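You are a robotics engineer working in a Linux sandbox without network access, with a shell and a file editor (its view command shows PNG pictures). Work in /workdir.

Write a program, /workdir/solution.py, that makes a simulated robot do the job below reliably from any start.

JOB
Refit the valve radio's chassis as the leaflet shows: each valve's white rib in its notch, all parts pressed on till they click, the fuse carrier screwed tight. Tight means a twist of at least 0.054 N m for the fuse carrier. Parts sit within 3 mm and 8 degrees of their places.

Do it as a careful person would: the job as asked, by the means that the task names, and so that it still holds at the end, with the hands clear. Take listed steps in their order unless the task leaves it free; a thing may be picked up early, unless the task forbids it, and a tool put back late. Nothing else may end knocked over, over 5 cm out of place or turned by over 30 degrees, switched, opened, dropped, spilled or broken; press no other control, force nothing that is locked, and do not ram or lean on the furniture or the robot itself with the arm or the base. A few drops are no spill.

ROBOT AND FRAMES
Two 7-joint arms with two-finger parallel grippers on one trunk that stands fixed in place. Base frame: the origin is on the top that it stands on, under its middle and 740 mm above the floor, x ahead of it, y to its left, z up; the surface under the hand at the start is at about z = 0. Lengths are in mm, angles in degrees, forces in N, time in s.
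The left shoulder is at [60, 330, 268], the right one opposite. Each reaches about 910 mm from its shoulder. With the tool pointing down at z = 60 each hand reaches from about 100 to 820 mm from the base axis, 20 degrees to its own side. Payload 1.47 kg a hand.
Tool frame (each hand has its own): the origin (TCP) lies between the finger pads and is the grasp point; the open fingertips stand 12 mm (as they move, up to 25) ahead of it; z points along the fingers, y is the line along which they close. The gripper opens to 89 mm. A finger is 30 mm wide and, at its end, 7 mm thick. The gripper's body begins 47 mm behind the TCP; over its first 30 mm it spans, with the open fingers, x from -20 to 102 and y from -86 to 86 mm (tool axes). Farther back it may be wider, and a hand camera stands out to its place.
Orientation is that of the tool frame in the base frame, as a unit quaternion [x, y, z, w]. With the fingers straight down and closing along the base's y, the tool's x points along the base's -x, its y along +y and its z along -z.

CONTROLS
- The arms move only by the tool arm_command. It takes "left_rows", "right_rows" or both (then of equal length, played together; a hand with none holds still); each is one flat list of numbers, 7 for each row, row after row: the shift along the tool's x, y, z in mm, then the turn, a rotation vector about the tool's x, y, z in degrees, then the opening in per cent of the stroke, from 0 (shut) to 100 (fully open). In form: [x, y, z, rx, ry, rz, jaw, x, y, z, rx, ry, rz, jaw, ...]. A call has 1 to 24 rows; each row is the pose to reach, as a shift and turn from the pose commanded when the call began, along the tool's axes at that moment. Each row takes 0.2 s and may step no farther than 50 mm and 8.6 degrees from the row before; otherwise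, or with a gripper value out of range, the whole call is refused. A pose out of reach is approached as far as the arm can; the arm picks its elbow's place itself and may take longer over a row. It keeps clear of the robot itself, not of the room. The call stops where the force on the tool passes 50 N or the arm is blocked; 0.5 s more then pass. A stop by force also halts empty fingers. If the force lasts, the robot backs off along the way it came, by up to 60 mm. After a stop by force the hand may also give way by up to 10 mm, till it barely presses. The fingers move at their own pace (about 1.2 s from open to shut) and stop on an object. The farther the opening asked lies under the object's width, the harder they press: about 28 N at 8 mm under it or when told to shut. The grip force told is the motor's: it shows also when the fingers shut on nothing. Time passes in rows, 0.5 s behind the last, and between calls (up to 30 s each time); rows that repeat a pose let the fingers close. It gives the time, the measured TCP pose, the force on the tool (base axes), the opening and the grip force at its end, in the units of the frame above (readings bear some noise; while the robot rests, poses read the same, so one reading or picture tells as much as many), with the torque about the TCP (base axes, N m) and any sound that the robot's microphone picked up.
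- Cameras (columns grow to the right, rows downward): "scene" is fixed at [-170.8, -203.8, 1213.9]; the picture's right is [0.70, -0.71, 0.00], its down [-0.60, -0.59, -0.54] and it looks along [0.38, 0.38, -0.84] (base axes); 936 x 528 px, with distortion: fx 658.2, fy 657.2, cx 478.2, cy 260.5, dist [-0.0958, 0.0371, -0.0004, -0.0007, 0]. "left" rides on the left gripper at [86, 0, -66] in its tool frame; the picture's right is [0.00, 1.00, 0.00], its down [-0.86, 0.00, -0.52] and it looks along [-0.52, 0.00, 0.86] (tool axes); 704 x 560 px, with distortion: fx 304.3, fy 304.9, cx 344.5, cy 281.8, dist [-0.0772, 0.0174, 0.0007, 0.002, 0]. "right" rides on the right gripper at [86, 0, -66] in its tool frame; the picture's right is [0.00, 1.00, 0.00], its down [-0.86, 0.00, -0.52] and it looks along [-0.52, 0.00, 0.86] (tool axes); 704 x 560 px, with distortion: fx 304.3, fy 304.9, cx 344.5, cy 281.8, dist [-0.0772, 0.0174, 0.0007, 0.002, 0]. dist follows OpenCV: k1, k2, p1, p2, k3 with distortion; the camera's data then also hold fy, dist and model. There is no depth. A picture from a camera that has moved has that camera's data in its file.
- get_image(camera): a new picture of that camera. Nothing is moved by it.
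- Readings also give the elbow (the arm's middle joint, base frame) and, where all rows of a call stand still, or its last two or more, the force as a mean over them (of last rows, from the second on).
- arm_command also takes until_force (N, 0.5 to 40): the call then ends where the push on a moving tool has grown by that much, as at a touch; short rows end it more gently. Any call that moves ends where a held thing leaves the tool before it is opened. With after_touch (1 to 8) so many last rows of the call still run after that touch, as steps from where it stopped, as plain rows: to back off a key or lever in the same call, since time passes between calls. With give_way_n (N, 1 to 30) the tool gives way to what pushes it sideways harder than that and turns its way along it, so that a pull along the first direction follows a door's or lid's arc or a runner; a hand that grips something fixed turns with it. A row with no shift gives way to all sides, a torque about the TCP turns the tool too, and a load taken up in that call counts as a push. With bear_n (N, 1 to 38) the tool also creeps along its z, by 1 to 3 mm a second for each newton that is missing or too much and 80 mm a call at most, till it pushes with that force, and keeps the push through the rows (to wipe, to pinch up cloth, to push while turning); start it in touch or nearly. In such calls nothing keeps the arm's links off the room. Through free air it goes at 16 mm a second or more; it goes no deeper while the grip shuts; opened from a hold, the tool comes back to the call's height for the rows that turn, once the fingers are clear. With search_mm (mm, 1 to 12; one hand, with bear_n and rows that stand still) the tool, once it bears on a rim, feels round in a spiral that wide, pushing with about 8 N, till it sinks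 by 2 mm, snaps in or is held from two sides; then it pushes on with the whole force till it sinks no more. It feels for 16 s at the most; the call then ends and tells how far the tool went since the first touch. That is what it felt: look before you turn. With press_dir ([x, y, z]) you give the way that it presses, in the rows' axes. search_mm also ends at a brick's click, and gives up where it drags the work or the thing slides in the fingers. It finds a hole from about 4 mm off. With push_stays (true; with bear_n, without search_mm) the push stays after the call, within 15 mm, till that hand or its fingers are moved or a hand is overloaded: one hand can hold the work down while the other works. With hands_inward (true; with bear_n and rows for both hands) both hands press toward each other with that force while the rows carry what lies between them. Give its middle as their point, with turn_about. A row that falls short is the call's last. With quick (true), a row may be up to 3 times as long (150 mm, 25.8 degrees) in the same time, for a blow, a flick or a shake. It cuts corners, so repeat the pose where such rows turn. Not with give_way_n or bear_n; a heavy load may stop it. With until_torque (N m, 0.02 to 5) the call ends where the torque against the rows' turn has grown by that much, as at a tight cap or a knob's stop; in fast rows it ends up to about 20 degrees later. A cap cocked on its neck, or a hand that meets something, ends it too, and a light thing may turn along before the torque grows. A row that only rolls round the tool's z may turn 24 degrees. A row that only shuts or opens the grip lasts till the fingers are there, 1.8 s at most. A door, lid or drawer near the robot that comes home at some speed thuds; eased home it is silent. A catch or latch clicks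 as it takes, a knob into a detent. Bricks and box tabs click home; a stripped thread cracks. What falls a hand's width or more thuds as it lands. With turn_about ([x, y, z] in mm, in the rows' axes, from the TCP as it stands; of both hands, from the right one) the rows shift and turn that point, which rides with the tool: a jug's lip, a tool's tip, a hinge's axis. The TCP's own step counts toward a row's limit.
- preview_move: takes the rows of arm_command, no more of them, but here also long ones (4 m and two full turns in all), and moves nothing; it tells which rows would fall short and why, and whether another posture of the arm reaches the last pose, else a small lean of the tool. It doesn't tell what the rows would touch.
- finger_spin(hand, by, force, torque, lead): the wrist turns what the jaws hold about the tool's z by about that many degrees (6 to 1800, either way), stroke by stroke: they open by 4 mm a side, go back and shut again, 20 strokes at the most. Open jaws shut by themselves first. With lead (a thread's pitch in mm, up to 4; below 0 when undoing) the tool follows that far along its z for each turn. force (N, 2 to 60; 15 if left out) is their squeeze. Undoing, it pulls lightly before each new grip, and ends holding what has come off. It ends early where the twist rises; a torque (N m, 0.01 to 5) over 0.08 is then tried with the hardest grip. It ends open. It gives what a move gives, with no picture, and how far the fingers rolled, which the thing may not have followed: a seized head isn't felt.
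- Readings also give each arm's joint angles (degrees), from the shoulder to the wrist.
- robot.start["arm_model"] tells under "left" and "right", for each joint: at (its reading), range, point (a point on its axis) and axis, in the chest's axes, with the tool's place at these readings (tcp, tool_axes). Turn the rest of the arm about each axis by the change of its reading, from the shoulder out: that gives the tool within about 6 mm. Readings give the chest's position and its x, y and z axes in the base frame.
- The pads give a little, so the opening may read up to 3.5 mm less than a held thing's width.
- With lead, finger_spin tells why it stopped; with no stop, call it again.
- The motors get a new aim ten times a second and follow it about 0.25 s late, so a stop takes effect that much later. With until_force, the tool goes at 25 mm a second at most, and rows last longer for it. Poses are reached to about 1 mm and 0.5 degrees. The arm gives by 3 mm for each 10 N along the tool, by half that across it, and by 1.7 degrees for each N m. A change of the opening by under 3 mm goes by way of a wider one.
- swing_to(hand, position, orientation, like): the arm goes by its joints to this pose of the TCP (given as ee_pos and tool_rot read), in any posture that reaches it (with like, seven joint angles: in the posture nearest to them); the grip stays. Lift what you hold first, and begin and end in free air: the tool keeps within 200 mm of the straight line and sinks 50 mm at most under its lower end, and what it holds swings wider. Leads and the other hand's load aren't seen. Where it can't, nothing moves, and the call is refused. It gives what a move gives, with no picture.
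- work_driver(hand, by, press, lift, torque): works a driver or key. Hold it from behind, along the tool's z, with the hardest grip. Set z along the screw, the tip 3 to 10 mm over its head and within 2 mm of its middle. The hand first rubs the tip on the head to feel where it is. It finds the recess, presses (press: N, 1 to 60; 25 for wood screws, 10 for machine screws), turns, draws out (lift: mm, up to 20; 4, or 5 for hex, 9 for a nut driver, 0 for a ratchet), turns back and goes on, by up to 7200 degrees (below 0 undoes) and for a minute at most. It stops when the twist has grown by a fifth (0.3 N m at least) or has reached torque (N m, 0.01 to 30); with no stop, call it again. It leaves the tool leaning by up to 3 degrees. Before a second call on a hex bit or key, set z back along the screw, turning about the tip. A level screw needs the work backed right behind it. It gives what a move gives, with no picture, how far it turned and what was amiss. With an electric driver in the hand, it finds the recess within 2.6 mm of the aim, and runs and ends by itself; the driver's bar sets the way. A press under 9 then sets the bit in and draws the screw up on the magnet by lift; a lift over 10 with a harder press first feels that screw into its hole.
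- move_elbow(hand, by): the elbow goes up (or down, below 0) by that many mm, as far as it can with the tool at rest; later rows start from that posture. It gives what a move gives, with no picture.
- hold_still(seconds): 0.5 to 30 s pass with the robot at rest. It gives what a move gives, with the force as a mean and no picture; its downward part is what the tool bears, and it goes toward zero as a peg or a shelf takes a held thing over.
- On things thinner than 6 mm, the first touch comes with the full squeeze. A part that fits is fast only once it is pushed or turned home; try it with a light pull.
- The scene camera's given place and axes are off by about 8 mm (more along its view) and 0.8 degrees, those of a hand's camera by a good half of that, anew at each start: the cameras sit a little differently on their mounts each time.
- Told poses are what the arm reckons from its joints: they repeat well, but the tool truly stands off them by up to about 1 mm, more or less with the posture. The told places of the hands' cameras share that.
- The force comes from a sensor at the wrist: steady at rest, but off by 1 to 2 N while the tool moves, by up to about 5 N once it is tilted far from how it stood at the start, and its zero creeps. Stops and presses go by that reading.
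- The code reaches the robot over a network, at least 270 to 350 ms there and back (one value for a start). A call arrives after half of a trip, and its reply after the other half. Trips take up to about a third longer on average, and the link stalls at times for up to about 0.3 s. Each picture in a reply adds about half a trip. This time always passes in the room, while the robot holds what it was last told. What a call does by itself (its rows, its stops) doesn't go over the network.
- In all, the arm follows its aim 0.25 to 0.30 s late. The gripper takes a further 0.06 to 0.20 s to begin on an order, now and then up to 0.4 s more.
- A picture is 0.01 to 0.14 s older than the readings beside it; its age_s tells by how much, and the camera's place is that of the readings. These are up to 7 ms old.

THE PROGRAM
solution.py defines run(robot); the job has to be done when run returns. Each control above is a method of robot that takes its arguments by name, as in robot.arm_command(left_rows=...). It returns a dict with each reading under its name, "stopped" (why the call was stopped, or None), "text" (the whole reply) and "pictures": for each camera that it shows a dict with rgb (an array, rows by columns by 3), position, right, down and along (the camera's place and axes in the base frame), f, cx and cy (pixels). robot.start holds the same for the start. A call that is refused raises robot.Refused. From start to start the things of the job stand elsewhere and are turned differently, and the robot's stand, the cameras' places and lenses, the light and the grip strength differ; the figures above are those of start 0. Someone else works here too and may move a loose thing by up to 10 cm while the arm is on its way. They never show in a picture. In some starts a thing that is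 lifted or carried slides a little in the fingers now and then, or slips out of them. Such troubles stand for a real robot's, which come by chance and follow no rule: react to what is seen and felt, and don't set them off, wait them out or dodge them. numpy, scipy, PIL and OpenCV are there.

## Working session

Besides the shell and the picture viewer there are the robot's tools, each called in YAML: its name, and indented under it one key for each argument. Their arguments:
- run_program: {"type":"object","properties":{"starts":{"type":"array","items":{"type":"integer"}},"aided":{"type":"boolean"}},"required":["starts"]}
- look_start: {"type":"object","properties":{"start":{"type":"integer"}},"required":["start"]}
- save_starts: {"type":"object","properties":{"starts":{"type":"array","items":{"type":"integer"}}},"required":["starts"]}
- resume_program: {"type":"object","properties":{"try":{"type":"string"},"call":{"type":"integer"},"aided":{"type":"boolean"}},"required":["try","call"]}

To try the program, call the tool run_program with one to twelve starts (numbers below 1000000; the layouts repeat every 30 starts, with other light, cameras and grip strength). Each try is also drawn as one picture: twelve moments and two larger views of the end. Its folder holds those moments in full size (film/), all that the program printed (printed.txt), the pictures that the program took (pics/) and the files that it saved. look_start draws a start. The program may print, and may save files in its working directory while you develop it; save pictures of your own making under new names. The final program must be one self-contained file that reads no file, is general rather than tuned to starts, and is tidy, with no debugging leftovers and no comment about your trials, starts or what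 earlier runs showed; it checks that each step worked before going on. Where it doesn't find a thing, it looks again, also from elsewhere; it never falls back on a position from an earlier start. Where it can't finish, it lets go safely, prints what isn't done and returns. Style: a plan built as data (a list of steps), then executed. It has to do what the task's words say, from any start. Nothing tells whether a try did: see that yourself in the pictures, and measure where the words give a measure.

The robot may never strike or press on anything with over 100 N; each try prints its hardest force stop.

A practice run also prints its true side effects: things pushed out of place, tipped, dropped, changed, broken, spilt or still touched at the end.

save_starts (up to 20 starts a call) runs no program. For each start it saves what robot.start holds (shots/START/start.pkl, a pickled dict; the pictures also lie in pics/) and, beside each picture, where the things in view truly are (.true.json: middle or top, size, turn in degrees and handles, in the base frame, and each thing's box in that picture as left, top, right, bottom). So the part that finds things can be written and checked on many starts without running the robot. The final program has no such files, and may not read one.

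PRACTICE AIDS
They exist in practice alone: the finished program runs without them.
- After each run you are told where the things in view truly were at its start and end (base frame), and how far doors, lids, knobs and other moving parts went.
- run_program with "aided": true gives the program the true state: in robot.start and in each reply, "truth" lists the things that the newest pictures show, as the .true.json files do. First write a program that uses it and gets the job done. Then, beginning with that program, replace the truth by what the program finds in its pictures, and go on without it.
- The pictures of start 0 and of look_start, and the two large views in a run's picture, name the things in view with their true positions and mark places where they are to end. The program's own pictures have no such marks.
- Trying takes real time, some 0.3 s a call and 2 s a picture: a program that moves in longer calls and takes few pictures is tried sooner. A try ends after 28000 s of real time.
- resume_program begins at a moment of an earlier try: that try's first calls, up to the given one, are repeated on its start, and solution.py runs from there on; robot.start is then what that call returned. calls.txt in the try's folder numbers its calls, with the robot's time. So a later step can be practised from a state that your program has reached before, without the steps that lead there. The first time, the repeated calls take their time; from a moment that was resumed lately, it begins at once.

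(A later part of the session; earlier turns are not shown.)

```bash
cd /workdir; cat src/g_parts.py src/h_bench.py
```

```text
@dataclass(eq=False)
class Thing:
    """One part, where it was last seen."""
    kind: Kind
    foot: np.ndarray
    axes: np.ndarray
    doubt: float = 0.0      # how far off its place may be
    trust: float = 0.0      # how much speaks for its being there
    seen: int = 0           # the number of the last look that showed it
    stripes: np.ndarray = field(default_factory=lambda: np.zeros((2, 180)))
    failed: list = field(default_factory=list)

    @property
    def middle(self):
        return self.foot + self.axes[:, 2] * self.kind.height / 2

    @property
    def standing(self):
        return self.axes[2, 2] > 0.95

    def rings(self, count=24):
        return self.foot + self.kind.rings(count) @ self.axes.T

    def prism(self):
        kind, top = self.kind, self.rings(8)[..., 2].max()
        if abs(self.axes[2, 2]) < 0.95:
            return prism(self.middle, (kind.height / 2, max(kind.radius, kind.breadth)), bearing(self.axes[:, 2]), top)
        if kind.breadth:
            return prism(self.middle, (kind.radius, kind.breadth), bearing(self.axes[:, 0]), top)
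        return prism(self.middle, (0, 0), 0, top, kind.radius)

    def moved(self, change):
        """The same part shifted, and turned about its middle."""
        axes = spin(change[3:]) @ self.axes
        return Thing(self.kind, self.middle + change[:3] - axes[:, 2] * self.kind.height / 2, axes)

    def balls(self):
        return carry_balls(self.kind.balls(), self.foot, self.axes)

    def overlaps(self, other):
        return ball_gap(self.balls(), other.balls()) < -8

    def merge(self, other):
        """Take in a new sight of the same part."""
        self.trust = min(self.trust + other.trust, 4)
        moved = length(other.middle - self.middle) > 4 + 2 * (self.doubt + other.doubt)
        if moved:
            self.stripes = np.zeros_like(self.stripes)
        if moved or other.doubt < self.doubt + 0.3:
            self.foot, self.doubt = other.foot, other.doubt
            if not self.standing:
                self.axes = other.axes
            elif self.kind.breadth:
                change = bearing(other.axes[:, 0]) - bearing(self.axes[:, 0])
                self.axes = turn(2, wrap(change, 360 / self.kind.symmetry)) @ self.axes


# ---------------------------------------------------------------- finding parts in a picture

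def unpack_network():
    """The layers of the small network that tells the kinds of part from the background."""
    packed = zlib.decompress(base64.b85decode("".join(NETWORK.split())))
    layers, at = {}, 0
    for name, (taps, inputs, outputs) in NETWORK_SHAPE.items():
        scale, bias = np.frombuffer(packed, "<f2", 2 * outputs, at).astype(np.float32).reshape(2, -1)
        weights = np.frombuffer(packed, np.int8, taps * inputs * outputs, at + 4 * outputs)
        layers[name] = weights.reshape(taps, inputs, outputs) * scale, bias
        at += 4 * outputs + weights.size
    return layers


def run_network(layers, rgb):
    """At half size, for each pixel: log odds of background and of each kind, height on the part, log odds of a rib."""
    def mix(name, image):
        return image @ layers[name][0][0] + layers[name][1]

    def convolve(name, image, spread=1):
        (weights, bias), (rows, columns, _) = layers[name], image.shape
        padded = np.pad(np.maximum(image, 0), ((spread, spread), (spread, spread), (0, 0)))
        image = image + bias
        for tap, (i, j) in zip(weights, itertools.product((0, spread, 2 * spread), repeat=2)):
            image += padded[i:i + rows, j:j + columns] @ tap
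        return image

    def gather(image, size):
        patches = np.lib.stride_tricks.sliding_window_view(image, (size, size, image.shape[2]))[::2, ::2]
        return patches.reshape(*patches.shape[:2], -1)

    rows, columns, _ = rgb.shape
    image = (tone(rgb) - np.float32((4.7, 4.5, 4.2))) @ np.float32(((0.6, 1.8, 1.5), (0.6, 0, -3), (0.6, -1.8, 1.5)))
    image = np.pad(image, ((1, 1 + -rows % 16), (1, 1 + -columns % 16), (0, 0)), "edge")
    levels = [convolve("e1", mix("stem", gather(image, 4)))]
    for level in "234":
        levels.append(convolve("e" + level, mix("d" + level, gather(np.maximum(levels[-1], 0), 2))))
    image = convolve("f4", levels.pop(), 2)
    for level in "321":
        image = convolve("g" + level, levels.pop() + mix("u" + level, np.maximum(image, 0)).repeat(2, 0).repeat(2, 1))
    return mix("out", np.maximum(image, 0))[:rows // 2, :columns // 2]


def segment(layers, view, expected):
    """Chances of the kinds, heights on the parts and chances of a rib; what is near is judged in a halved picture."""
    outputs = run_network(layers, view.rgb)
    size = outputs.shape[1::-1]
    pixels = level_grid((0, 0), view.size, 16, 0)[..., :2] + 8
    ground = cv2.resize(length(view.on_level(pixels, 10) - view.position), size)
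    near = (view.focal[0] / np.minimum(ground, view.cover(expected)[::2, ::2]) - 1.6).clip(0, 0.6) / 0.6
    if near.any():
        coarse = cv2.resize(run_network(layers, cv2.resize(view.rgb, size, interpolation=cv2.INTER_AREA)), size)
        outputs = outputs + near[..., None].astype(np.float32) * (coarse - outputs)
    odds = np.exp(outputs[..., :-2] - outputs[..., :-2].max(-1, keepdims=True))
    return (odds / odds.sum(-1, keepdims=True), (outputs[..., -2].clip(-1, 1) + 1) / 2,
            (np.tanh(outputs[..., -1] / 2) + 1) / 2)


class Sighting:
    """The parts in one picture: fits their shapes to the pixels that the network gives to their kind."""

    SLIDE, SLIDE_AND_TURN = np.eye(6)[[0, 1]], np.eye(6)[[0, 1, 5]]
    FAINTEST = 0.6

    def __init__(self, view, layers, fixed, expected):
        self.view, self.fixed = view, fixed
        balls = np.concatenate([np.zeros((0, 4))] + [thing.balls() for thing in expected])
        self.chances, self.heights, self.ribs = segment(layers, view, balls)
        self.labels = self.chances.argmax(-1)
        self.unclaimed = self.labels > 0
        self.chassis_due, self.chassis_found, self.true_eye = 0, 0, (view.position, view.axes)

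    def as_told(self, point):
        """Where a point of the chassis lies as the arm reckons it in this posture."""
        return self.view.position + self.view.axes @ ((point - self.true_eye[0]) @ self.true_eye[1])

    def scale(self, point):
        """Pixels to a millimetre at a point."""
        return self.view.focal[0] / length(point - self.view.position)

    def weight(self, thing):
        return min(self.scale(thing.middle), 1.7) ** 2 * (self.scale(thing.middle) > self.FAINTEST)

    def hold(self, thing):
        """Leave out a part that is in the hand, and what lies behind it."""
        self.claim(thing)
        self.view.robot_depth = np.minimum(self.view.robot_depth, self.view.cover(thing.balls()))

    def hulls(self, thing):
        """The thing's slices, each as its outline's corners in space and in the picture."""
        rings = thing.rings()
        slices = np.concatenate([rings[:-1], rings[1:]], 1)
        pixels = self.view.project(slices)
        corners = [cv2.convexHull(each.astype(np.float32), returnPoints=False)[:, 0] for each in pixels]
        return [(slices[i, which], pixels[i, which]) for i, which in enumerate(corners)]

    def contour(self, thing):
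        """Points on the thing's outline, and the outward direction in the picture at each."""
        hulls, points, normals = self.hulls(thing), [], []
        outward = [unit((np.roll(pixels, -1, 0) - pixels)[:, ::-1] * (1, -1)) for _, pixels in hulls]
        for (corners, pixels), directions in zip(hulls, outward):
            run = np.r_[0, np.cumsum(length(np.roll(pixels, -1, 0) - pixels))]
            edge, share = np.divmod(np.interp(np.arange(1, run[-1], 3), run, np.arange(len(run))), 1)
            edge = edge.astype(int)
            points.append(corners[edge] + share[:, None] * (np.roll(corners, -1, 0) - corners)[edge])
            normals.append(directions[edge])
        points, normals = np.concatenate(points), np.concatenate(normals)
        probes = self.view.project(points) + 0.3 * normals
        outer = np.all([(probes @ directions.T > (pixels * directions).sum(-1)).any(-1)
                        for (_, pixels), directions in zip(hulls, outward)], 0)
        return points[outer], normals[outer]

    def silhouette(self, thing):
        mask = np.zeros(self.labels.shape, np.uint8)
        for _, pixels in self.hulls(thing):
            cv2.fillConvexPoly(mask, (8 * pixels - 4).round().astype(np.int32), 1, cv2.LINE_4, 4)
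        return mask

    def in_sight(self, points):
        return self.view.sees(points)[0] & ~hidden(self.view.position, points, self.fixed)

    def refine(self, thing, moves, leash=30.0):
        """Shift and turn a thing, by these moves only, till its outline lies on the edge of its pixels."""
        own = np.dstack([self.chances[..., KINDS.index(thing.kind) + 1], self.chances[..., 0]])
        total, information = np.zeros(len(moves)), np.eye(len(moves)) / leash ** 2
        scale, fitted = self.scale(thing.middle), thing.moved(np.zeros(6))
        for window in 3 + scale * np.array([7, 4, 2, 1]):
            points, normals = self.contour(fitted)
            seen = self.in_sight(points)
            if seen.sum() < 8:
                break
            points, normals = points[seen], normals[seen]
            pixels, steps = self.view.project(points), np.arange(-window, window + 0.1, 0.5)
            inside, ground = np.moveaxis(sample(own, (pixels[:, None] + normals[:, None] * steps[:, None] - 0.5) / 2), -1, 0)
            lead, rows = inside - ground, np.arange(len(points))
            edges = (lead[:, :-1] > 0) & (lead[:, 1:] <= 0) & (inside[:, :-1] > 0.3)
            at = np.where(edges, abs(steps[:-1] + 0.25), np.inf).argmin(1)
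            shifts = steps[at] + 0.5 * lead[rows, at] / np.maximum(lead[rows, at] - lead[rows, at + 1], 1e-6)
            flows = moves[:, None, :3] + np.cross(np.radians(moves[:, None, 3:]), points - fitted.middle)
            rates = ((self.view.project(points + 0.1 * flows) - pixels) * normals).sum(-1).T / 0.1
            change = np.zeros(len(moves))
            for _ in range(3):
                weights = edges.any(1) / (1 + ((shifts - rates @ change) / (0.25 * window)) ** 2) / 6
                information = rates.T @ (weights[:, None] * rates) + np.eye(len(moves)) / leash ** 2
                change = np.linalg.solve(information, rates.T @ (weights * shifts) - total / leash ** 2)
            total += change
            fitted = thing.moved(total @ moves)
        fitted.doubt = math.sqrt(np.linalg.inv(information)[:2, :2].trace()) + 0.3 / scale
        return fitted

    def support(self, thing):
        """How much of the thing is in plain view, and how much of that is shown as its kind."""
        rings = thing.rings(8)
        rings = 0.7 * rings + 0.3 * rings.mean(1, keepdims=True)
        levels = np.linspace(0.1, 0.9, 7) * thing.kind.height
        shares = np.array([np.interp(levels, [z for z, _ in thing.kind.profile], row) for row in np.eye(len(rings))])
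        points = np.tensordot(shares.T, rings, 1).reshape(-1, 3)
        column, row = (self.view.project(points) // 2).clip(0, self.view.size // 2 - 1).astype(int).T
        own = self.labels[row, column] == KINDS.index(thing.kind) + 1
        plain = self.in_sight(points) & (own | (self.labels[row, column] == 0))
        return plain.mean(), own[plain].mean() if plain.any() else 0.0

    def claim(self, thing):
        """Mark a thing's pixels as accounted for."""
        own = self.labels == KINDS.index(thing.kind) + 1
        self.unclaimed &= ~(own & (cv2.dilate(self.silhouette(thing), np.ones((5, 5))) > 0))

    def guesses(self, kind, pixels, heights, level):
        """Ways in which a part of this kind could make these pixels: standing, then lying."""
        votes = self.view.on_level(pixels, level + heights * kind.height)
        few = votes[::1 + len(votes) // 150]
        crowd = length(few[:, None, :2] - few[:, :2]) < 1.2 * kind.radius + kind.breadth / 2
        foot = np.r_[few[crowd[crowd.sum(1).argmax()], :2].mean(0), level]
        foot[:2] += 0.4 * kind.radius * unit(foot - self.view.position)[:2]
        for yaw in np.arange(0, 360 / kind.symmetry, 30) if kind.breadth else [0]:
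            yield Thing(kind, foot, turn(2, yaw))
        spots = self.view.on_level(pixels, level + kind.radius)
        middle = spots.mean(0)
        uphill = (heights - heights.mean()) @ (spots - middle)
        longest = np.linalg.svd(spots - middle, full_matrices=False)[2][0]
        for way in (longest * np.sign(longest @ uphill + 1e-9), uphill):
            axes = turn(2, bearing(way)) @ turn(1, 90)
            yield Thing(kind, middle - axes[:, 2] * kind.height / 2, axes)

    def agreement(self, thing, patch):
        """How well a thing's silhouette and the heights on it agree with a patch of pixels, 0 to 1."""
        mask = self.silhouette(thing) > 0
        row, column = np.nonzero(mask & patch)
        if len(row) < 4:
            return 0.0
        rays = self.view.rays(np.c_[column, row][::1 + len(row) // 100] * 2 + 0.5)
        heights = self.heights[row, column][::1 + len(row) // 100] * thing.kind.height
        spines = thing.foot + heights[:, None] * thing.axes[:, 2] - self.view.position
        apart = length(np.cross(spines, rays)) - math.hypot(thing.kind.radius, thing.kind.breadth)
        plain, shown = self.support(thing)
        return shown * (plain > 0.2) * math.sqrt(len(row) / patch.sum()) * (apart < 3).mean()

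    def things(self, levels):
        """The parts that account for the unclaimed pixels; levels tells what a spot may stand on."""
        found = []
        for label in np.unique(self.labels[self.unclaimed]):
            kind = KINDS[label - 1]
            for _ in range(6):
                count, patches, sizes, _ = cv2.connectedComponentsWithStats(
                    (self.unclaimed & (self.labels == label)).astype(np.uint8))
                if count < 2 or sizes[1:, cv2.CC_STAT_AREA].max() < 10:
                    break
                patch = patches == 1 + sizes[1:, cv2.CC_STAT_AREA].argmax()
                thing = self.explain(kind, patch, levels)
                if thing:
                    found.append(thing)
                    self.claim(thing)
                else:
                    self.unclaimed &= ~patch
        return found

    def explain(self, kind, patch, levels):
        row, column = np.nonzero(patch)
        pixels, best, chosen = np.c_[column, row] * 2 + 0.5, 0.5, None
        for level in (0.0, PLATE_TOP):
            spot = self.view.on_level(pixels.mean(0), level + kind.radius)
            scale = self.scale(spot)
            if scale < self.FAINTEST or level not in levels(spot) or 4 * len(row) < 0.6 * (scale * kind.radius) ** 2:
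                continue
            for guess in self.guesses(kind, pixels, self.heights[row, column], level):
                if guess.standing or best < 0.85:
                    thing = self.refine(guess, self.SLIDE if guess.standing and not kind.breadth else self.SLIDE_AND_TURN)
                    score = self.agreement(thing, patch) - 0.1 * (not thing.standing) - 0.1 * (level > 0)
                    if score > best:
                        best, chosen = score, thing
        if chosen is None or chosen.doubt > 10:
            return None
        chosen.doubt += 20 * max(0.0, 0.85 - best)
        chosen.trust = self.weight(chosen) * min(1.0, 2.5 * (best - 0.5)) * self.support(chosen)[0]
        return chosen

    def stripes(self, thing, axes):
        """Round a valve's base, in steps of 2 degrees from these axes' x: the weighted chance of its rib, and the weights."""
        outward = circle(1, 0, 180) @ axes.T
        points = thing.foot + RIB_RADIUS * outward[:, None] + np.outer((3.5, 6.5, 9.5, 12.5), axes[:, 2])
        offsets = self.view.position - points
        facing = (unit(offsets) * outward[:, None]).sum(-1)[:, 0]
        eave = max((radius - RIB_RADIUS) / (height - 10.5) for height, radius in thing.kind.profile[2:])
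        cells = (self.view.project(points) - 0.5) / 2
        own = sample(self.chances[..., KINDS.index(thing.kind) + 1], cells)
        plain = (self.in_sight(points) & (own > 0.3)).all(1) & (facing > 0.22 + 0.6 * eave)
        weights = plain * (facing * self.view.focal[0] / length(offsets[:, 0])) ** 4
        return np.array([weights * sample(self.ribs, cells).mean(1), weights])

    def in_hand(self, thing, position, axes):
        """A held part as the picture shows it: it may have slid along its axis or tipped between the pads."""
        lead = (self.chances[..., KINDS.index(thing.kind) + 1] - self.chances[..., 0]) * (self.view.robot_depth[::2, ::2] > 300)
        slid = max((thing.moved(np.r_[-depth * thing.axes[:, 2], 0, 0, 0]) for depth in range(-6, 28, 2)),
                   key=lambda each: lead[self.silhouette(each) > 0].sum())
        across = np.cross(axes[:, 1], thing.axes[:, 2])
        lever = thing.axes[:, 2] * ((slid.middle - position) @ thing.axes[:, 2] - 5)
        moves = [np.r_[3 * thing.axes[:, 2], 0, 0, 0], np.r_[0.5 * across, 0, 0, 0], np.r_[0.2 * axes[:, 1], 0, 0, 0]]
        moves += [np.r_[np.cross(np.radians(tip), lever), tip] for tip in (thing.kind.wobble * across, thing.kind.wobble * axes[:, 1])]
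        return self.refine(slid, np.array(moves), leash=1.0)


def rib_bearing(stripes):
    """Where the white rib points, or None where it has not been seen."""
    chance = stripes[0] / (stripes[1] + 0.01)
    peak = np.convolve(np.tile(chance, 3), np.ones(7), "same")[180:360].argmax()
    near = np.arange(peak - 9, peak + 10)
    if chance[peak] < 0.3 or stripes[1, near[3:-3] % 180].min() < 0.02:
        return None
    return 2 * np.average(near, weights=np.maximum(chance[near % 180] - 0.3 * chance[peak], 0))


# ---------------------------------------------------------------- what the pictures have shown of the table

# What stands up from the bare chassis: middle, radius and top.
STUBS = [*(((u, v), 17, 55) for u, v in ((-135, 75), (-72, 75), (-135, 12), (-15, 12), (105, 12))),
         *(((u, 75), 15.5, 57) for u in (-12, 45)), *(((u, 12), 13, 84) for u in (-75, 45)),
         *(((u, -62), 4, 63) for u in (-148, -103, -58)), *(((u, -80), 4, 60) for u in (5, 69, 133)),
         ((109, 76), 14, 90), ((146, 76), 9, 95)]
TALLEST = max(kind.height for kind in KINDS)


def level_prism(top):
    return prism((0, 0), (3000, 3000), 0, top)


class Bench:
    """The walls, the leaflet, the chassis and the parts, as far as they have been seen."""

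    def __init__(self, arms):
        self.arms, self.layers, self.chassis = arms, unpack_network(), Chassis()
        self.edges = np.array([660, max((arms.balls("left") @ (0, 1, 0, 1)).max() + 20, SHOULDER["left"][1] + 170)])
        self.edge_found = False
        self.leaflet = None
        self.loose, self.fitted = [], []
        self.looks = 0
        self.cells = level_grid((-30, -630), (720, 1100), 30, 20).reshape(-1, 3)
        self.covered = np.zeros(len(self.cells))

    def room(self):
        """The robot's stand, the walls behind the table's edges, the leaflet, and the other kit to its right."""
        back, left = self.edges + 15
        prisms = MAST + ARM_FEET + [prism((back + 1000, 0), (1000, 3000), 0, 3000),
                                    prism((0, left + 1000), (3000, 1000), 0, 3000)]
        if self.leaflet is None:
            return prisms + [prism((1430, 0), (1000, 3000), 0, 275), level_prism(150)]
        (x, y, yaw), (run, _, top) = self.leaflet, LEAFLET_RISE
        return prisms + [prism(turn(2, yaw) @ (102, 0, 0) + (x, y, 0), (110, LEAFLET_HALF + 3), yaw, top, lean=run / top),
                         prism((x + 100, y - 1250), (150, 550), 0, 300), prism((400, y - 1200), (400, 550), 0, 150)]

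    def built(self):
        """The chassis with all that stands on it."""
        place, yaw = self.chassis.place, self.chassis.yaw
        return ([prism(place((0, 0, 0)), PLATE_HALF, yaw, PLATE_TOP),
                 prism(place((*TRANSFORMER[0], 0)), TRANSFORMER[1], yaw, 82)]
                + [prism(place((*middle, 0)), (0, 0), 0, top, radius) for middle, radius, top in STUBS]
                + [self.seated(step).prism() for step in self.fitted])

    def screens(self):
        """The large things that may hide a part."""
        return MAST + (self.built()[:2] if self.leaflet else [])

    def obstacles(self, but=None):
        """What a gripper has to keep clear of when it goes down, beside the table itself."""
        return self.room() + self.built() + [thing.prism() for thing in self.loose if thing is not but]

    def airspace(self):
        """What a swing has to keep clear of, wherever the loose parts may be by now."""
        if self.leaflet is None:
            return self.room()
        return self.room() + self.skyline()

    def skyline(self):
        return [each for each in self.built() if each.top > TALLEST] + [level_prism(TALLEST)]

    def seated(self, step):
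        """A step's part as it is to sit."""
        return Thing(step.kind, self.chassis.place(step.seat), turn(2, self.chassis.yaw - 90 * (step.kind.symmetry == 1)))

    def off_chassis(self, points):
        """How far points lie outside the chassis' outline."""
        local = (points - self.chassis.place((0, 0, 0))) @ turn(2, self.chassis.yaw)
        return (abs(local[..., :2]) - PLATE_HALF).max(-1)

    def on_table(self, points, margin=0):
        """Which points lie on the stretch of the table that belongs to the job."""
        return ((points[..., :2] < self.edges - margin) & (points[..., :2] > (margin - 50, self.leaflet[1] - 570))).all(-1)

    def levels(self, spot):
        """The heights at which something seen at this spot may rest."""
        outside = self.off_chassis(spot)
        return [0.0] * bool(outside > -25 and self.on_table(spot, -30)) + [PLATE_TOP] * bool(outside < 15)

    def view(self, camera, pictures=None):
        pictures = pictures or self.arms.robot.get_image(camera=camera)["pictures"]
        robot = np.concatenate([self.arms.balls(hand, laden=False) for hand in HANDS])
        return View(camera, pictures[camera], robot, self.chassis.mount(camera))

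    def locate(self, views):
        """Find the chassis, and the leaflet behind it, in some pictures; tells whether both were there."""
        score, x, y, yaw = match_chassis(views)
        if score < 0.25:
            return False
        self.chassis.guess(x, y, yaw)
        if not sum(self.chassis.fit(view, self.built())[1] for view in views if view.camera in HANDS):
            return False
        for view in views:
            view.correct(self.chassis.mount(view.camera))
        if self.leaflet is None:
            score, *leaflet = find_leaflet(views, y)
            self.leaflet = leaflet if score > 0.12 else None
        return self.leaflet is not None

    def measure_edges(self, views):
        x, y, _ = self.leaflet
        back = table_edge(views, 0, (y + 250, y + 500), x)[0]
        left, self.edge_found = table_edge(views, 1, (50, 480), y + 300)
        self.edges = np.array([max(back, x + LEAFLET_RISE[0] + 30), left if self.edge_found else max(left, self.edges[1])])

    def look(self, hand, held=None):
        """Take a picture with a hand's camera and learn from it; the held part's pixels are left out."""
        view, built = self.view(hand), self.built()
        sighting = Sighting(view, self.layers, self.screens())
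        if held:
            sighting.hold(held)
        sighting.chassis_due, sighting.chassis_found = self.chassis.fit(view, built)
        sighting.true_eye = view.position, view.axes
        view.correct(self.chassis.mount(hand))
        for step in self.fitted:
            sighting.claim(self.seated(step))
        self.looks += 1
        self.absorb(sighting)
        self.covered = np.maximum(self.covered, self.clarity(view.position, view.axes, self.cells, self.arms.balls(hand)))
        return sighting

    def clarity(self, eye, axes, points, own):
        """In how many pixels a millimetre of level ground at these points shows to a hand's camera."""
        offsets = points - eye
        local, distance = offsets @ axes, length(offsets)
        clarity = (abs(local[:, :2]) < local[:, 2:] * (1.05, 0.85)).all(-1) * 304 * -offsets[:, 2] / distance ** 2
        shown = np.flatnonzero(clarity > 0.2)
        balls = np.concatenate([own, *(self.arms.balls(hand)[:8] for hand in HANDS)])
        along = unit(offsets[shown]) @ (balls[:, :3] - eye).T
        near = (along > balls[:, 3]) & (along < distance[shown, None])
        blocked = (near & (length(balls[:, :3] - eye) ** 2 - along ** 2 < (balls[:, 3] + 5) ** 2)).any(-1)
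        clarity[shown[blocked | hidden(eye, points[shown], self.screens())]] = 0
        return clarity * (clarity > 0.2)

    def absorb(self, sighting):
        """Weigh the parts found in a picture against those known."""
        fresh = sighting.things(self.levels)
        for known in self.loose:
            known.doubt = min(known.doubt + 0.2, max(known.doubt, 3))
            same = [thing for thing in fresh if thing.kind is known.kind and thing.standing == known.standing
                    and length(thing.middle - known.middle) < min(10 + 2 * (thing.doubt + known.doubt), 28)]
            if same:
                fresh.remove(same[0])
                known.merge(same[0])
                known.seen = self.looks
                continue
            plain, shown = sighting.support(known)
            if plain > 0.6 and shown < 0.2:
                known.trust -= 2 * plain * sighting.weight(known)
        for thing in fresh:
            thing.seen = self.looks
            for known in self.loose:
                if known.trust > 0 and known.overlaps(thing):
                    known.trust, thing.trust = known.trust - max(thing.trust, 0), thing.trust - known.trust
        self.loose = [thing for thing in self.loose + fresh if thing.trust > 0]
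        for thing in self.loose:
            if thing.seen == self.looks and thing.kind.symmetry == 1 and thing.standing and sighting.scale(thing.foot) > 1:
                thing.stripes = thing.stripes + sighting.stripes(thing)
                thing.axes = turn(2, rib_bearing(thing.stripes) or 0)

    def stock(self, kind):
        """The loose parts of a kind, the surest first."""
        return sorted((thing for thing in self.loose if thing.kind is kind), key=lambda thing: -thing.trust)
```

```bash
cd /workdir; cat src/i_plan.py src/j_scout.py src/k_job.py src/x_plan.py
```

```text
# ---------------------------------------------------------------- choosing grips and postures

FINGER_ROOM = 5.0
PITCHES = (0, 15, 30, 45)
Stop = namedtuple("Stop", "cost joints lift")


class Grip(namedtuple("Grip", "position axes width")):
    """The tool in a part's frame, and the part's width between the pads; one grip or an array of them."""

    def tool(self, thing):
        return thing.foot + self.position @ thing.axes.T, thing.axes @ self.axes

    def part(self, kind, position, axes):
        own = axes @ self.axes.T
        return Thing(kind, position - own @ self.position, own)

    def single(self, index):
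        return Grip(self.position[index], self.axes[index], self.width)

    def turned(self, yaws):
        """The same grip at other places round the part's axis."""
        return Grip(turn(2, yaws) @ self.position, turn(2, yaws) @ self.axes, self.width)


def like_turns(kind):
    """The turns about its axis that leave a part the same."""
    return np.arange(0, 360, 360 / (kind.symmetry or 24))


def grips(thing, pitch, tight=False):
    """Arrays of grips that lean by this much from a part's axis; for a tight spot also high and off-centre ones."""
    kind = thing.kind
    sides = [(np.arange(0, 360, 15), kind.radius)]
    if kind.breadth:
        sides = [((90, 270), kind.radius), ((0, 180), kind.breadth)]
    floors = {kind.floor, max(kind.floor, kind.waist()[-1] - 12)} if tight else {kind.floor}
    for (yaws, half), lean in itertools.product(sides, {pitch, -pitch}):
        yaw, floor, shift = np.array(list(itertools.product(yaws, floors, (0, -8, 8) if tight else (0,))), float).T
        axes = tool_axes(yaw, lean)
        height = floor + 10.3 * math.cos(math.radians(pitch)) + 15 * math.sin(math.radians(pitch))
        grip = Grip(np.outer(height, UP) + shift[:, None] * turn(2, yaw)[..., 0] - 14 * axes[..., 2], axes, 2 * half)
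        positions, frames = grip.tool(thing)
        if not thing.standing:
            tips = carry_balls(hand_balls(grip.width)[len(BODY_BALLS):], positions, frames) @ (0, 0, 1, -1)
            rise = np.maximum(thing.rings(8)[..., 2].min() + 4 - tips.min(-1), 0)
            grip = grip._replace(position=grip.position + np.outer(rise, thing.axes[2]))
        x, _, z = np.moveaxis((np.outer(kind.waist(), UP) - grip.position[:, None]) @ axes, -1, 0)
        upright = carry_balls(BODY_BALLS, grip.position, axes) @ (0, 0, 1, -1)
        sound = (((abs(x) < 14.5) & (z > -12) & (z < 24)).sum(-1) > 6) & (upright.min(-1) > 7)
        sound &= (abs(frames[:, 2, 1]) < 0.1) & (frames[:, 2, 2] < -0.4)
        if sound.any():
            yield grip.single(sound)


def squeezed(width):
    """Balls that cover the gripper while it closes on this width and opens again."""
    return np.r_[hand_balls(width + 2 * FINGER_ROOM), hand_balls(width)[len(BODY_BALLS):]]


class Planner:
    """Finds how a hand can get to a part and to the part's place, while the other hand is parked."""

    def __init__(self, arms, bench):
        self.arms, self.bench = arms, bench

    def parkings(self, hand):
        """Clear postures with the hand high up, those farthest from the other arm first."""
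        joints = np.array([(q1, q2, 0, q4, 0, 180 - q2 - q4, self.arms.joints(hand)[6].clip(-100, 100))
                           for q1 in range(-75, 31, 15) for q2, q4 in ((-20, 110), (-30, 125))], float)
        spare = self.arms.gaps(hand, joints, self.bench.airspace(), hand_balls(FULL_OPENING), self.arms.balls(OTHER[hand])[:8])
        return joints[spare[:, 0] > min(30, spare[:, 0].max() - 1)]

    def parked(self, hand):
        return self.arms.balls(hand, self.parkings(hand)[0])

    def clearance(self, grip, thing, ways):
        """The gripper's least room on its way out from a part in these directions; none if the part would catch."""
        obstacles, steps = self.bench.obstacles(but=thing), np.array([0, 12, 25, 45, 70, 100])
        obstacles = [each for each in obstacles if prism_gaps(np.r_[thing.middle, 0], [each]) < 300]
        shifts = np.pad(steps[:, None] * ways[..., None, :], ((0, 0), (0, 0), (0, 1)))[:, :, None]
        balls = carry_balls(squeezed(grip.width), *grip.tool(thing))
        room = tool_gap(balls, obstacles)
        free = room > 0
        room[free] = tool_gap(balls[free, None] + shifts[free], obstacles).min(-1)
        part = prism_gaps(thing.balls() + shifts, obstacles).min(-1)
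        return np.where(part.min(-1) >= np.minimum(part[:, 0] - 0.5, 1), room, -1)

    def stops(self, hand, grip, thing, tight=False):
        """For each grip on a part there: the cost, the posture in the free air above it, and the way up to that."""
        (positions, axes), gripper, others = grip.tool(thing), squeezed(grip.width), self.parked(OTHER[hand])
        costs, joints, lifts = np.full(len(axes), np.inf), np.zeros((len(axes), 7)), np.zeros((len(axes), 3))
        ways = [UP + slant * np.cross(axes[:, :, 1], UP) for slant in ((0, 0.6, -0.6) if tight else (0,))]
        rooms = np.array([self.clearance(grip, thing, way).clip(None, 8) for way in ways])
        room, ways = rooms.max(0), np.array(ways)[rooms.argmax(0), np.arange(len(axes))]
        free = np.argsort(-room, kind="stable")[:min((room > 1.5).sum(), 48)]
        if len(free):
            balls = carry_balls(gripper, positions[free], axes[free])
            balls = np.concatenate([balls, np.tile(thing.balls(), (len(free), 1, 1))], 1)
            rises = np.arange(12, 200, 12.0)[:, None, None] * ways[free]
            high = tool_gap(balls + np.pad(rises, ((0, 0), (0, 0), (0, 1)))[:, :, None], self.bench.skyline()) > 20
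            lifts[free] = rises[np.where(high.any(0), high.argmax(0), -1), np.arange(len(free))]
            joints[free], costs[free] = self.arms.settle(
                hand, positions[free] + lifts[free], axes[free], self.bench.airspace(), gripper, others,
                room=2, ranks=range(0, 60, 4) if tight else (0, 3, 7, 12, 20))
            free = free[np.isfinite(costs[free])]
        if len(free):
            way = glide(hand, joints[free], -lifts[free], 3)
            spare = self.arms.gaps(hand, np.nan_to_num(way), self.bench.obstacles(but=thing), gripper, others).min(1)
            good = np.isfinite(way).all((1, 2)) & (spare >= (1, 20, 35)).all(-1)
            strain = abs(way[:, -1] - joints[free]).max(-1) / 4 + np.maximum(posture_cost(way[:, -1]) - 30, 0)
            costs[free] += np.where(good, strain + 4 * (8 - room[free]), np.inf)
        return Stop(costs, joints, lifts)

    def fetching(self, thing, target, pitches, busy, tight=False):
        """The hand, grip and stop to pick a part with, so that it can go on to a target (None: anywhere)."""
        best = (np.inf, None)
        for pitch, hand in itertools.product(pitches, sorted(HANDS, key=lambda hand: hand != busy)):
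            extra = 1.5 * abs(pitch - pitches[0]) + 20 * (hand != busy)
            reach = max(length(each.middle - SHOULDER[hand]) for each in (thing, target or thing))
            for grip in grips(thing, pitch, tight) if extra + 20 < best[0] and reach < 900 else ():
                stops = self.stops(hand, grip, thing, tight)
                costs = stops.cost + extra + self.dislike(hand, grip, thing)
                if target and costs.min() < best[0]:
                    costs = costs + self.onward(hand, grip, target, np.isfinite(costs))
                index = costs.argmin()
                if costs[index] < best[0]:
                    best = costs[index], (hand, grip.single(index), Stop(*(each[index] for each in stops)))
        return best[1]

    def shifting(self, thing, busy):
        """Any way to pick a part up, in order to stand it elsewhere."""
        plain, tight = (PITCHES, (0, 8, 15, 23, 30, 38, 45, 60)) if thing.standing else ((45,), (45, 53, 38, 60, 30))
        return self.fetching(thing, None, plain, busy) or self.fetching(thing, None, tight, busy, tight=True)

    def hindrances(self, thing, busy):
        """The loose parts without which a part could be picked up."""
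        loose = self.bench.loose
        near = sorted((other for other in loose if other is not thing and other.kind is not BLOCK
                       and length(other.middle - thing.middle) < 200), key=lambda other: length(other.middle - thing.middle))
        for group in [[other] for other in near[:4]] + [near[:count] for count in range(2, len(near) + 1)]:
            self.bench.loose = [other for other in loose if other not in group]
            freed = self.shifting(thing, busy)
            self.bench.loose = loose
            if freed:
                return group[::-1]
        return []

    @staticmethod
    def dislike(hand, grip, thing):
        """The cost of grips like those that have failed, and of those that turn a rib from the camera."""
        costs = np.zeros(len(grip.axes))
        for failed_hand, failed_axes in thing.failed:
            alike = np.einsum("nij,ij->n", grip.tool(thing)[1], failed_axes) > 2.75
            costs += alike * (80 if failed_hand == hand else 40)
        return costs + 20 * (thing.kind.symmetry == 1) * (1 - grip.axes[:, 0, 0])

    def onward(self, hand, grip, target, wanted):
        """For each wanted grip the cost of putting the part on the target, in the best of its like turns."""
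        costs, wanted = np.full(len(wanted), np.inf), np.flatnonzero(wanted)
        if target.kind.symmetry == 1:
            costs[wanted] = self.stops(hand, grip.single(wanted), target).cost
        else:
            costs[wanted] = self.stops(hand, grip.single(wanted[0]).turned(like_turns(target.kind)), target).cost.min()
        return costs

    def putting(self, hand, grip, target, yaws):
        """The target in the best of these turns, and the stop above it; None where there is no way."""
        stops = self.stops(hand, grip.turned(yaws), target)
        index = stops.cost.argmin()
        if not np.isfinite(stops.cost[index]):
            return None
        return Thing(target.kind, target.foot, target.axes @ turn(2, yaws[index])), Stop(*(each[index] for each in stops))

    def spots(self, hand, near):
        """Free spots on the table that a hand can reach, the roomiest and handiest first."""
        bench = self.bench
        cells = bench.cells * (1, 1, 0)
        room = np.minimum(prism_gaps(np.c_[cells + UP, 0 * bench.covered], bench.obstacles()),
                          prism_gaps(np.c_[cells + 100 * UP, 0 * bench.covered], bench.room()) - 60)
        reach = np.array([length((cells - SHOULDER[each])[:, :2]) for each in (hand, near)])
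        usable = (bench.on_table(cells, 90) & (cells[:, 1] > bench.leaflet[1] - 390) & (bench.covered > 0.5)
                  & (room > 42) & ((reach > 170) & (reach < 760)).all(0))
        worth = np.minimum(room, 110) - 0.4 * np.maximum(abs(reach - 430) - 140, 0).sum(0) - 0.05 * bench.off_chassis(cells)
        chosen = []
        for cell in cells[usable][np.argsort(-worth[usable])]:
            if all(length(cell - other) > 50 for other in chosen):
                chosen.append(cell)
        return chosen


# ---------------------------------------------------------------- looking round

class Scout:
    """Takes the hands' cameras to where they show what is still unknown."""

    def __init__(self, arms, bench, planner):
        self.arms, self.bench, self.planner = arms, bench, planner
        self.random = np.random.default_rng(0)
        self.busy = None
        self.mounts = {}
        for hand in HANDS:
            (eye, sight), (position, axes) = bench.view(hand, arms.reply["pictures"]).told, arms.pose(hand)
            self.mounts[hand] = (eye - position) @ axes, axes.T @ sight

    def park(self, hand):
        for joints in self.planner.parkings(hand)[:4]:
            if self.arms.route(hand, joints, self.bench.airspace()) is not None:
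                return self.arms.swing(hand, joints, self.bench.airspace())
        raise NoWay(f"the {hand} arm cannot get out of the way")

    def go(self, hand, joints):
        """Swing an arm into a posture, with the other one parked."""
        if self.busy != hand:
            self.park(OTHER[hand])
            self.busy = hand
        self.arms.swing(hand, joints, self.bench.airspace())

    def visit(self, targets, worth, distances, hands=HANDS):
        """Bring a camera to the most rewarding of some poses that face the targets; returns its hand."""
        options, count = [], 70
        for hand in hands:
            offset, sight = self.mounts[hand]
            axes = tool_axes(self.random.uniform(0, 360, count), self.random.choice((-30, -15, 0, 0, 15, 30), count))
            rays = axes @ sight @ unit(np.array([0, -0.25, 1]))
            eyes = self.random.choice(targets, count) - rays * self.random.uniform(*distances, (count, 1))
            joints, costs = self.arms.settle(hand, eyes - axes @ offset, axes, self.bench.airspace(),
                                             hand_balls(self.arms.opening(hand)), self.planner.parked(OTHER[hand]))
            for i in np.flatnonzero(costs < 130):
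                gain = worth(hand, eyes[i], axes[i] @ sight, self.arms.balls(hand, joints[i]))
                options.append((gain / (80 + costs[i] + 30 * (hand != self.busy)), hand, joints[i]))
        for gain, hand, joints in sorted(options, key=lambda option: -option[0])[:5]:
            if gain > 0:
                try:
                    self.go(hand, joints)
                    return hand
                except NoWay:
                    continue
        return None

    def find_chassis(self, views):
        """Look over the table from high up till the chassis and the leaflet are found."""
        bench, unseen = self.bench, np.ones(len(self.bench.cells), bool)

        def worth(_, eye, axes, own):
            return (bench.clarity(eye, axes, bench.cells[unseen], own) > 0.35).sum()

        for attempt in range(10):
            hand = self.visit(bench.cells[unseen], worth, (470, 600))
            if hand:
                views.append(bench.view(hand))
                unseen &= bench.clarity(*views[-1].told, bench.cells, self.arms.balls(hand)) < 0.35
            if attempt >= 2 and bench.locate(views):
                return
            unseen |= unseen.mean() < 0.2
        raise Trouble("the chassis or its leaflet is nowhere to be seen")

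    def calibrate(self, hand):
        """Pictures of the chassis with the hand turned all ways, which tell how its camera sits."""
        points, yaws, views = self.bench.chassis.place(self.bench.chassis.points[::6]), [], []

        def worth(_, eye, axes, own):
            novelty = min([80, *abs(wrap(np.array(yaws) - bearing(axes[:, 0])))]) + 5
            return novelty * self.bench.clarity(eye, axes, points, own).clip(0, 1).sum()

        for _ in range(4):
            if self.visit(points, worth, (250, 400), [hand]) or self.visit(points, worth, (400, 560), [hand]):
                views.append(self.bench.look(hand).view)
                yaws.append(bearing(views[-1].axes[:, 0]))
        return views

    def sweep(self, clarity, done=lambda: False, views=None):
        """Look at the table till all of it has been seen this clearly, or till the search is done."""
        bench = self.bench
        for _ in range(16):
            beyond = (0, 0 if bench.edge_found else 120, 0)
            wanted = (bench.on_table(bench.cells - beyond, 15) & (bench.covered < clarity)
                      & (prism_gaps(np.c_[bench.cells, 0 * bench.covered], bench.room()[:-2] + bench.built()[:1]) > 10))
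            cells = bench.cells[wanted]

            def worth(_, eye, axes, own):
                return (bench.clarity(eye, axes, cells, own) > clarity).sum() - 2

            hand = not done() and len(cells) and self.visit(cells, worth, (170 / clarity, 230 / clarity))
            if not hand:
                return
            view = bench.look(hand).view
            if views is not None:
                views.append(view)
                bench.measure_edges(views)

    def survey(self):
        views = [self.bench.view(camera, self.arms.robot.start["pictures"]) for camera in ("scene", *HANDS)]
        self.find_chassis(views)
        self.bench.measure_edges(views)
        for hand in sorted(HANDS, key=lambda hand: length(self.bench.chassis.place((0, 0, 0)) - SHOULDER[hand])):
            views += self.calibrate(hand)
        self.bench.measure_edges(views)
        self.sweep(0.58, views=views)

    def find(self, kind):
        """The loose parts of a kind; where none is known, the table is searched anew, and closer."""
        for clarity in (0.58, 0.8, 1.0):
            if not self.bench.stock(kind):
                self.bench.covered[:] = 0
                self.sweep(clarity, done=lambda: self.bench.stock(kind))
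        return self.bench.stock(kind)

    def find_rib(self, valve):
        """Look at a standing valve from round about till its rib shows; tells whether it did."""
        outward = circle(1, 0, 36)
        for _ in range(5):
            if valve not in self.bench.loose or rib_bearing(valve.stripes) is not None:
                break
            points, others = valve.foot + 15 * outward + 4 * UP, self.bench.obstacles(but=valve)
            unseen = 0.02 + (valve.stripes[1, ::5] < 0.05)

            def worth(_, eye, axes, own):
                facing = (unit(eye - points) * outward).sum(-1) * 304 / length(eye - points)
                shown = (self.bench.clarity(eye, axes, points, own) > 0) & ~hidden(eye, points, others)
                return (unseen * shown * (facing > 0.5) * facing).sum()

            hand = self.visit([valve.foot + 25 * UP], worth, (200, 280))
            if hand:
                self.bench.look(hand)
        return rib_bearing(valve.stripes) is not None


# ---------------------------------------------------------------- handling the parts

class Fitter:
    """Carries out the steps: picks a part up, brings it to its place, makes it fast and checks it."""

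    def __init__(self, robot):
        self.robot, self.arms = robot, Arms(robot)
        self.bench = Bench(self.arms)
        self.planner = Planner(self.arms, self.bench)
        self.scout = Scout(self.arms, self.bench, self.planner)
        self.hand = self.kind = self.grip = self.origin = None
        self.way_up = None

    def held(self):
        return self.grip.part(self.kind, *self.arms.pose(self.hand))

    def hold(self, kind, grip):
        self.kind, self.grip = kind, grip
        self.arms.load[self.hand] = grip.part(kind, np.zeros(3), np.eye(3)).balls() if grip else np.zeros((0, 4))

    def line_up(self, position, axes, **options):
        """Move to a pose, making up for how far the arm stands off its last aim."""
        (aimed_at, aimed_along), (at, along) = self.arms.aim[self.hand], self.arms.pose(self.hand)
        return self.arms.move(self.hand, position + aimed_at - at, axes @ along.T @ aimed_along, **options)

    def rise(self):
        """Back into free air, the way the hand came down."""
        if self.way_up is not None:
            (level, lift), position = self.way_up, self.arms.aim[self.hand][0]
            self.way_up = None
            if position[2] < level - 2:
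                self.arms.move(self.hand, position + lift * (level - position[2]) / lift[2], step=20)

    def pick(self, thing, hand, grip, stop):
        """Close in on a loose part, looking at it again on the way down, grip it and lift it."""
        arms, bench, planned = self.arms, self.bench, grip.tool(thing)
        self.hand = hand
        thing.failed.append((hand, planned[1]))
        self.scout.go(hand, stop.joints)
        self.way_up = planned[0][2] + stop.lift[2], stop.lift
        arms.move(hand, jaw=grip.width + 2 * FINGER_ROOM, dwell=2)
        tips = carry_balls(hand_balls(grip.width), *planned)[len(BODY_BALLS):] @ (0, 0, 1, -1)
        way = stop.lift / stop.lift[2]
        for height in (min(thing.prism().top - tips.min() + 8, stop.lift[2]), 0):
            bench.look(hand)
            if thing.seen != bench.looks:
                thing.trust -= 1
                raise Trouble(f"the {thing.kind.name} is not seen where it was")
            position, axes = grip.tool(thing)
            if (length(position - planned[0]) > 12 or length(spin_of(axes.T @ planned[1])) > 15
                    or tool_gap(carry_balls(squeezed(grip.width), position, axes), bench.obstacles(but=thing)) < 0):
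                thing.failed.pop()
                raise Trouble(f"things round the {thing.kind.name} are not as they were")
            if height:
                stopped = self.line_up(position + height * way, axes, step=15, dwell=1)
            else:
                stopped = self.line_up(position, axes, step=5, until_force=4)
            if stopped:
                raise Trouble(f"the hand met something on its way to the {thing.kind.name}")
        position, axes = arms.pose(hand)
        position, axes = (position - thing.foot) @ thing.axes, thing.axes.T @ axes
        position -= axes[:, 1] * (position @ grip.axes[:, 1])
        arms.move(hand, jaw=grip.width - 12)
        if not self.gripping(grip.width):
            arms.move(hand, jaw=grip.width + 2 * FINGER_ROOM)
            raise Trouble(f"the fingers closed to {arms.opening(hand)} mm, not on the {thing.kind.name}")
        bench.loose.remove(thing)
        self.origin = thing
        self.hold(thing.kind, Grip(position, grip.axes, grip.width))
        bench.look(hand, self.held())
        self.rise()
        self.check_grip()

    def gripping(self, width):
        return -4 < self.arms.opening(self.hand) - width < 2.5

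    def check_grip(self):
        if not self.gripping(self.grip.width):
            name = self.kind.name
            self.hold(None, None)
            raise Trouble(f"the {name} has slipped out of the fingers")

    def bring(self, target, yaws):
        """Carry the held part over a target; returns the target in the turn that suits the arm."""
        way = self.planner.putting(self.hand, self.grip, target, yaws)
        if way is None:
            raise NoWay(f"the {self.kind.name} cannot be brought there in this grip")
        target, stop = way
        self.scout.go(self.hand, stop.joints)
        self.way_up = self.grip.tool(target)[0][2] + stop.lift[2], stop.lift
        self.check_grip()
        return target

    def let_go(self):
        """Take the load off the part, open the fingers and draw them back."""
        self.arms.move(self.hand, jaw=self.grip.width + 2 * FINGER_ROOM)
        self.hold(None, None)
        self.rise()

    def set_down(self, near):
        """Stand the held part on a free spot that the given hand reaches well."""
        for spot in self.planner.spots(self.hand, near)[:12]:
            if length(spot - self.origin.foot) < 40:
                continue
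            try:
                target = self.bring(Thing(self.kind, spot, np.eye(3)), np.arange(0, 360, 15))
            except NoWay:
                continue
            self.bench.look(self.hand, self.held())
            position, axes = self.grip.tool(target)
            balls = np.r_[carry_balls(squeezed(self.grip.width), position, axes), target.balls() + (0, 0, 25, 0)]
            if tool_gap(balls, self.bench.obstacles()) < 0:
                continue
            self.line_up(position + 20 * UP, axes, step=15)
            self.line_up(position - 6 * UP, axes, step=4, until_force=3)
            self.let_go()
            target.doubt, target.trust = 3, 2
            self.bench.loose.append(target)
            self.bench.look(self.hand)
            return
        raise Trouble(f"there is no free spot for the {self.kind.name}")

    def fit(self, step):
        """Bring the held part over its place, make it fast there and let go."""
        arms, bench, hand = self.arms, self.bench, self.hand
        turned = self.bring(bench.seated(step), like_turns(step.kind))
        yaw = bearing(turned.axes[:, 0]) - bench.chassis.yaw
        for final in (False, True):
            sighting = bench.look(hand, self.held())
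            if not sighting.chassis_found and not final:
                raise Trouble("the chassis is not seen where it was")
            target = Thing(step.kind, sighting.as_told(bench.chassis.place(step.seat)), turn(2, bench.chassis.yaw + yaw))
            position, axes = self.grip.tool(target)
            if self.line_up(position + (step.kind.entry + 5) * UP, axes, step=15, dwell=1):
                raise Trouble(f"the {step.kind.name} met something above its place")
        arms.sounds.clear()
        step.finish(self, position, axes)
        self.let_go()
        bench.fitted.append(step)
        bench.look(hand)

    def depth_left(self, position):
        return self.arms.pose(self.hand)[0][2] - position[2]

    def push(self, force, **options):
        down = -self.arms.aim[self.hand][1][2]
        return self.arms.move(self.hand, dwell=3, bear_n=force, press_dir=down.tolist(), **options)

    def press(self, position, axes):
        """Push the part down its way till it clicks."""
        arms = self.arms
        self.line_up(position - 3 * UP, axes, step=4, until_force=4)
        if "snap" not in arms.sounds and self.depth_left(position) > 4:
            self.push(8, search_mm=3)
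        for force in (8, 12):
            if "snap" not in arms.sounds:
                self.push(force)
        if "snap" not in arms.sounds and self.kind is not CAN:
            raise Trouble(f"the {self.kind.name} does not click home")

    def screw(self, position, axes):
        """Drop the carrier into its holder and turn it till it is tight."""
        arms = self.arms
        self.line_up(position - 3 * UP, axes, step=4, until_force=4)
        if self.depth_left(position) > 4:
            self.push(6, search_mm=3)
        for _ in range(4):
            arms.note(self.robot.finger_spin(hand=self.hand, by=360, force=15, torque=0.07, lead=1.0))
            arms.aim[self.hand] = arms.pose(self.hand)
            if "twist" in arms.reply["text"]:
                return
        raise Trouble("the fuse carrier does not get tight")

    def fetch(self, step):
        """Get a step's part into a hand that can fit it, or do one thing toward that."""
        planner, target = self.planner, self.bench.seated(step)
        stock = self.scout.find(step.kind)
        if not stock:
            raise Trouble(f"no {step.kind.name} is to be seen")
        pitches = (0,) if step.finish is Fitter.screw else PITCHES
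        for thing in stock:
            if thing.standing and (step.kind.symmetry != 1 or self.scout.find_rib(thing)):
                if way := planner.fetching(thing, target, pitches, self.scout.busy):
                    return self.pick(thing, *way)
        if stock[0] not in self.bench.loose:
            return None
        for group in (lambda: stock, lambda: planner.hindrances(stock[0], self.scout.busy)):
            for thing in group():
                if way := planner.shifting(thing, self.scout.busy):
                    self.pick(thing, *way)
                    return self.set_down(min(HANDS, key=lambda hand: length(target.foot - SHOULDER[hand])))
        raise Trouble(f"no hand can get at the {step.kind.name}")

    def carry_out(self, step):
        """Do one step, trying afresh after each trouble; tells whether it got done."""
        for _ in range(8):
            try:
                if self.grip:
                    self.set_down(self.hand)
                self.fetch(step)
                if self.grip:
                    self.fit(step)
                    return True
            except Trouble as trouble:
                print(f"{step.kind.name}: {trouble}")
                self.rise()
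        return False


# ---------------------------------------------------------------- the plan

# A step: the kind of part, the place of its foot in the chassis' frame, and how it is made fast.
Step = namedtuple("Step", "kind seat finish")
PLAN = [
    Step(KNOB, (5, -80, 47.6), Fitter.press),
    Step(KNOB, (69, -80, 47.6), Fitter.press),
    Step(KNOB, (133, -80, 47.6), Fitter.press),
    Step(COILS[0], (-58, -62, 45), Fitter.press),
    Step(COILS[1], (-103, -62, 45), Fitter.press),
    Step(COILS[2], (-148, -62, 45), Fitter.press),
    Step(FUSE, (146, 76, 85), Fitter.screw),
    Step(LINK, (109, 76, 82), Fitter.press),
    Step(CAPACITOR, (-12, 75, 45), Fitter.press),
    Step(CAPACITOR, (45, 75, 45), Fitter.press),
    Step(FILTER, (-75, 12, 45), Fitter.press),
    Step(FILTER, (45, 12, 45), Fitter.press),
    Step(BLUE, (105, 12, 45), Fitter.press),
    Step(GOLD, (-15, 12, 45), Fitter.press),
    Step(RED, (-135, 12, 45), Fitter.press),
    Step(SILVER, (-72, 75, 45), Fitter.press),
    Step(BLACK, (-135, 75, 45), Fitter.press),
    Step(CAN, (-135, 12, 45), Fitter.press),
    Step(CAN, (-15, 12, 45), Fitter.press),
    Step(CAN, (105, 12, 45), Fitter.press),
]


def run(robot):
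    fitter = Fitter(robot)
    fitter.scout.survey()
    for step in PLAN:
        if not fitter.carry_out(step):
            print("not done:", step.kind.name)
    for hand in HANDS:
        fitter.scout.park(hand)
```

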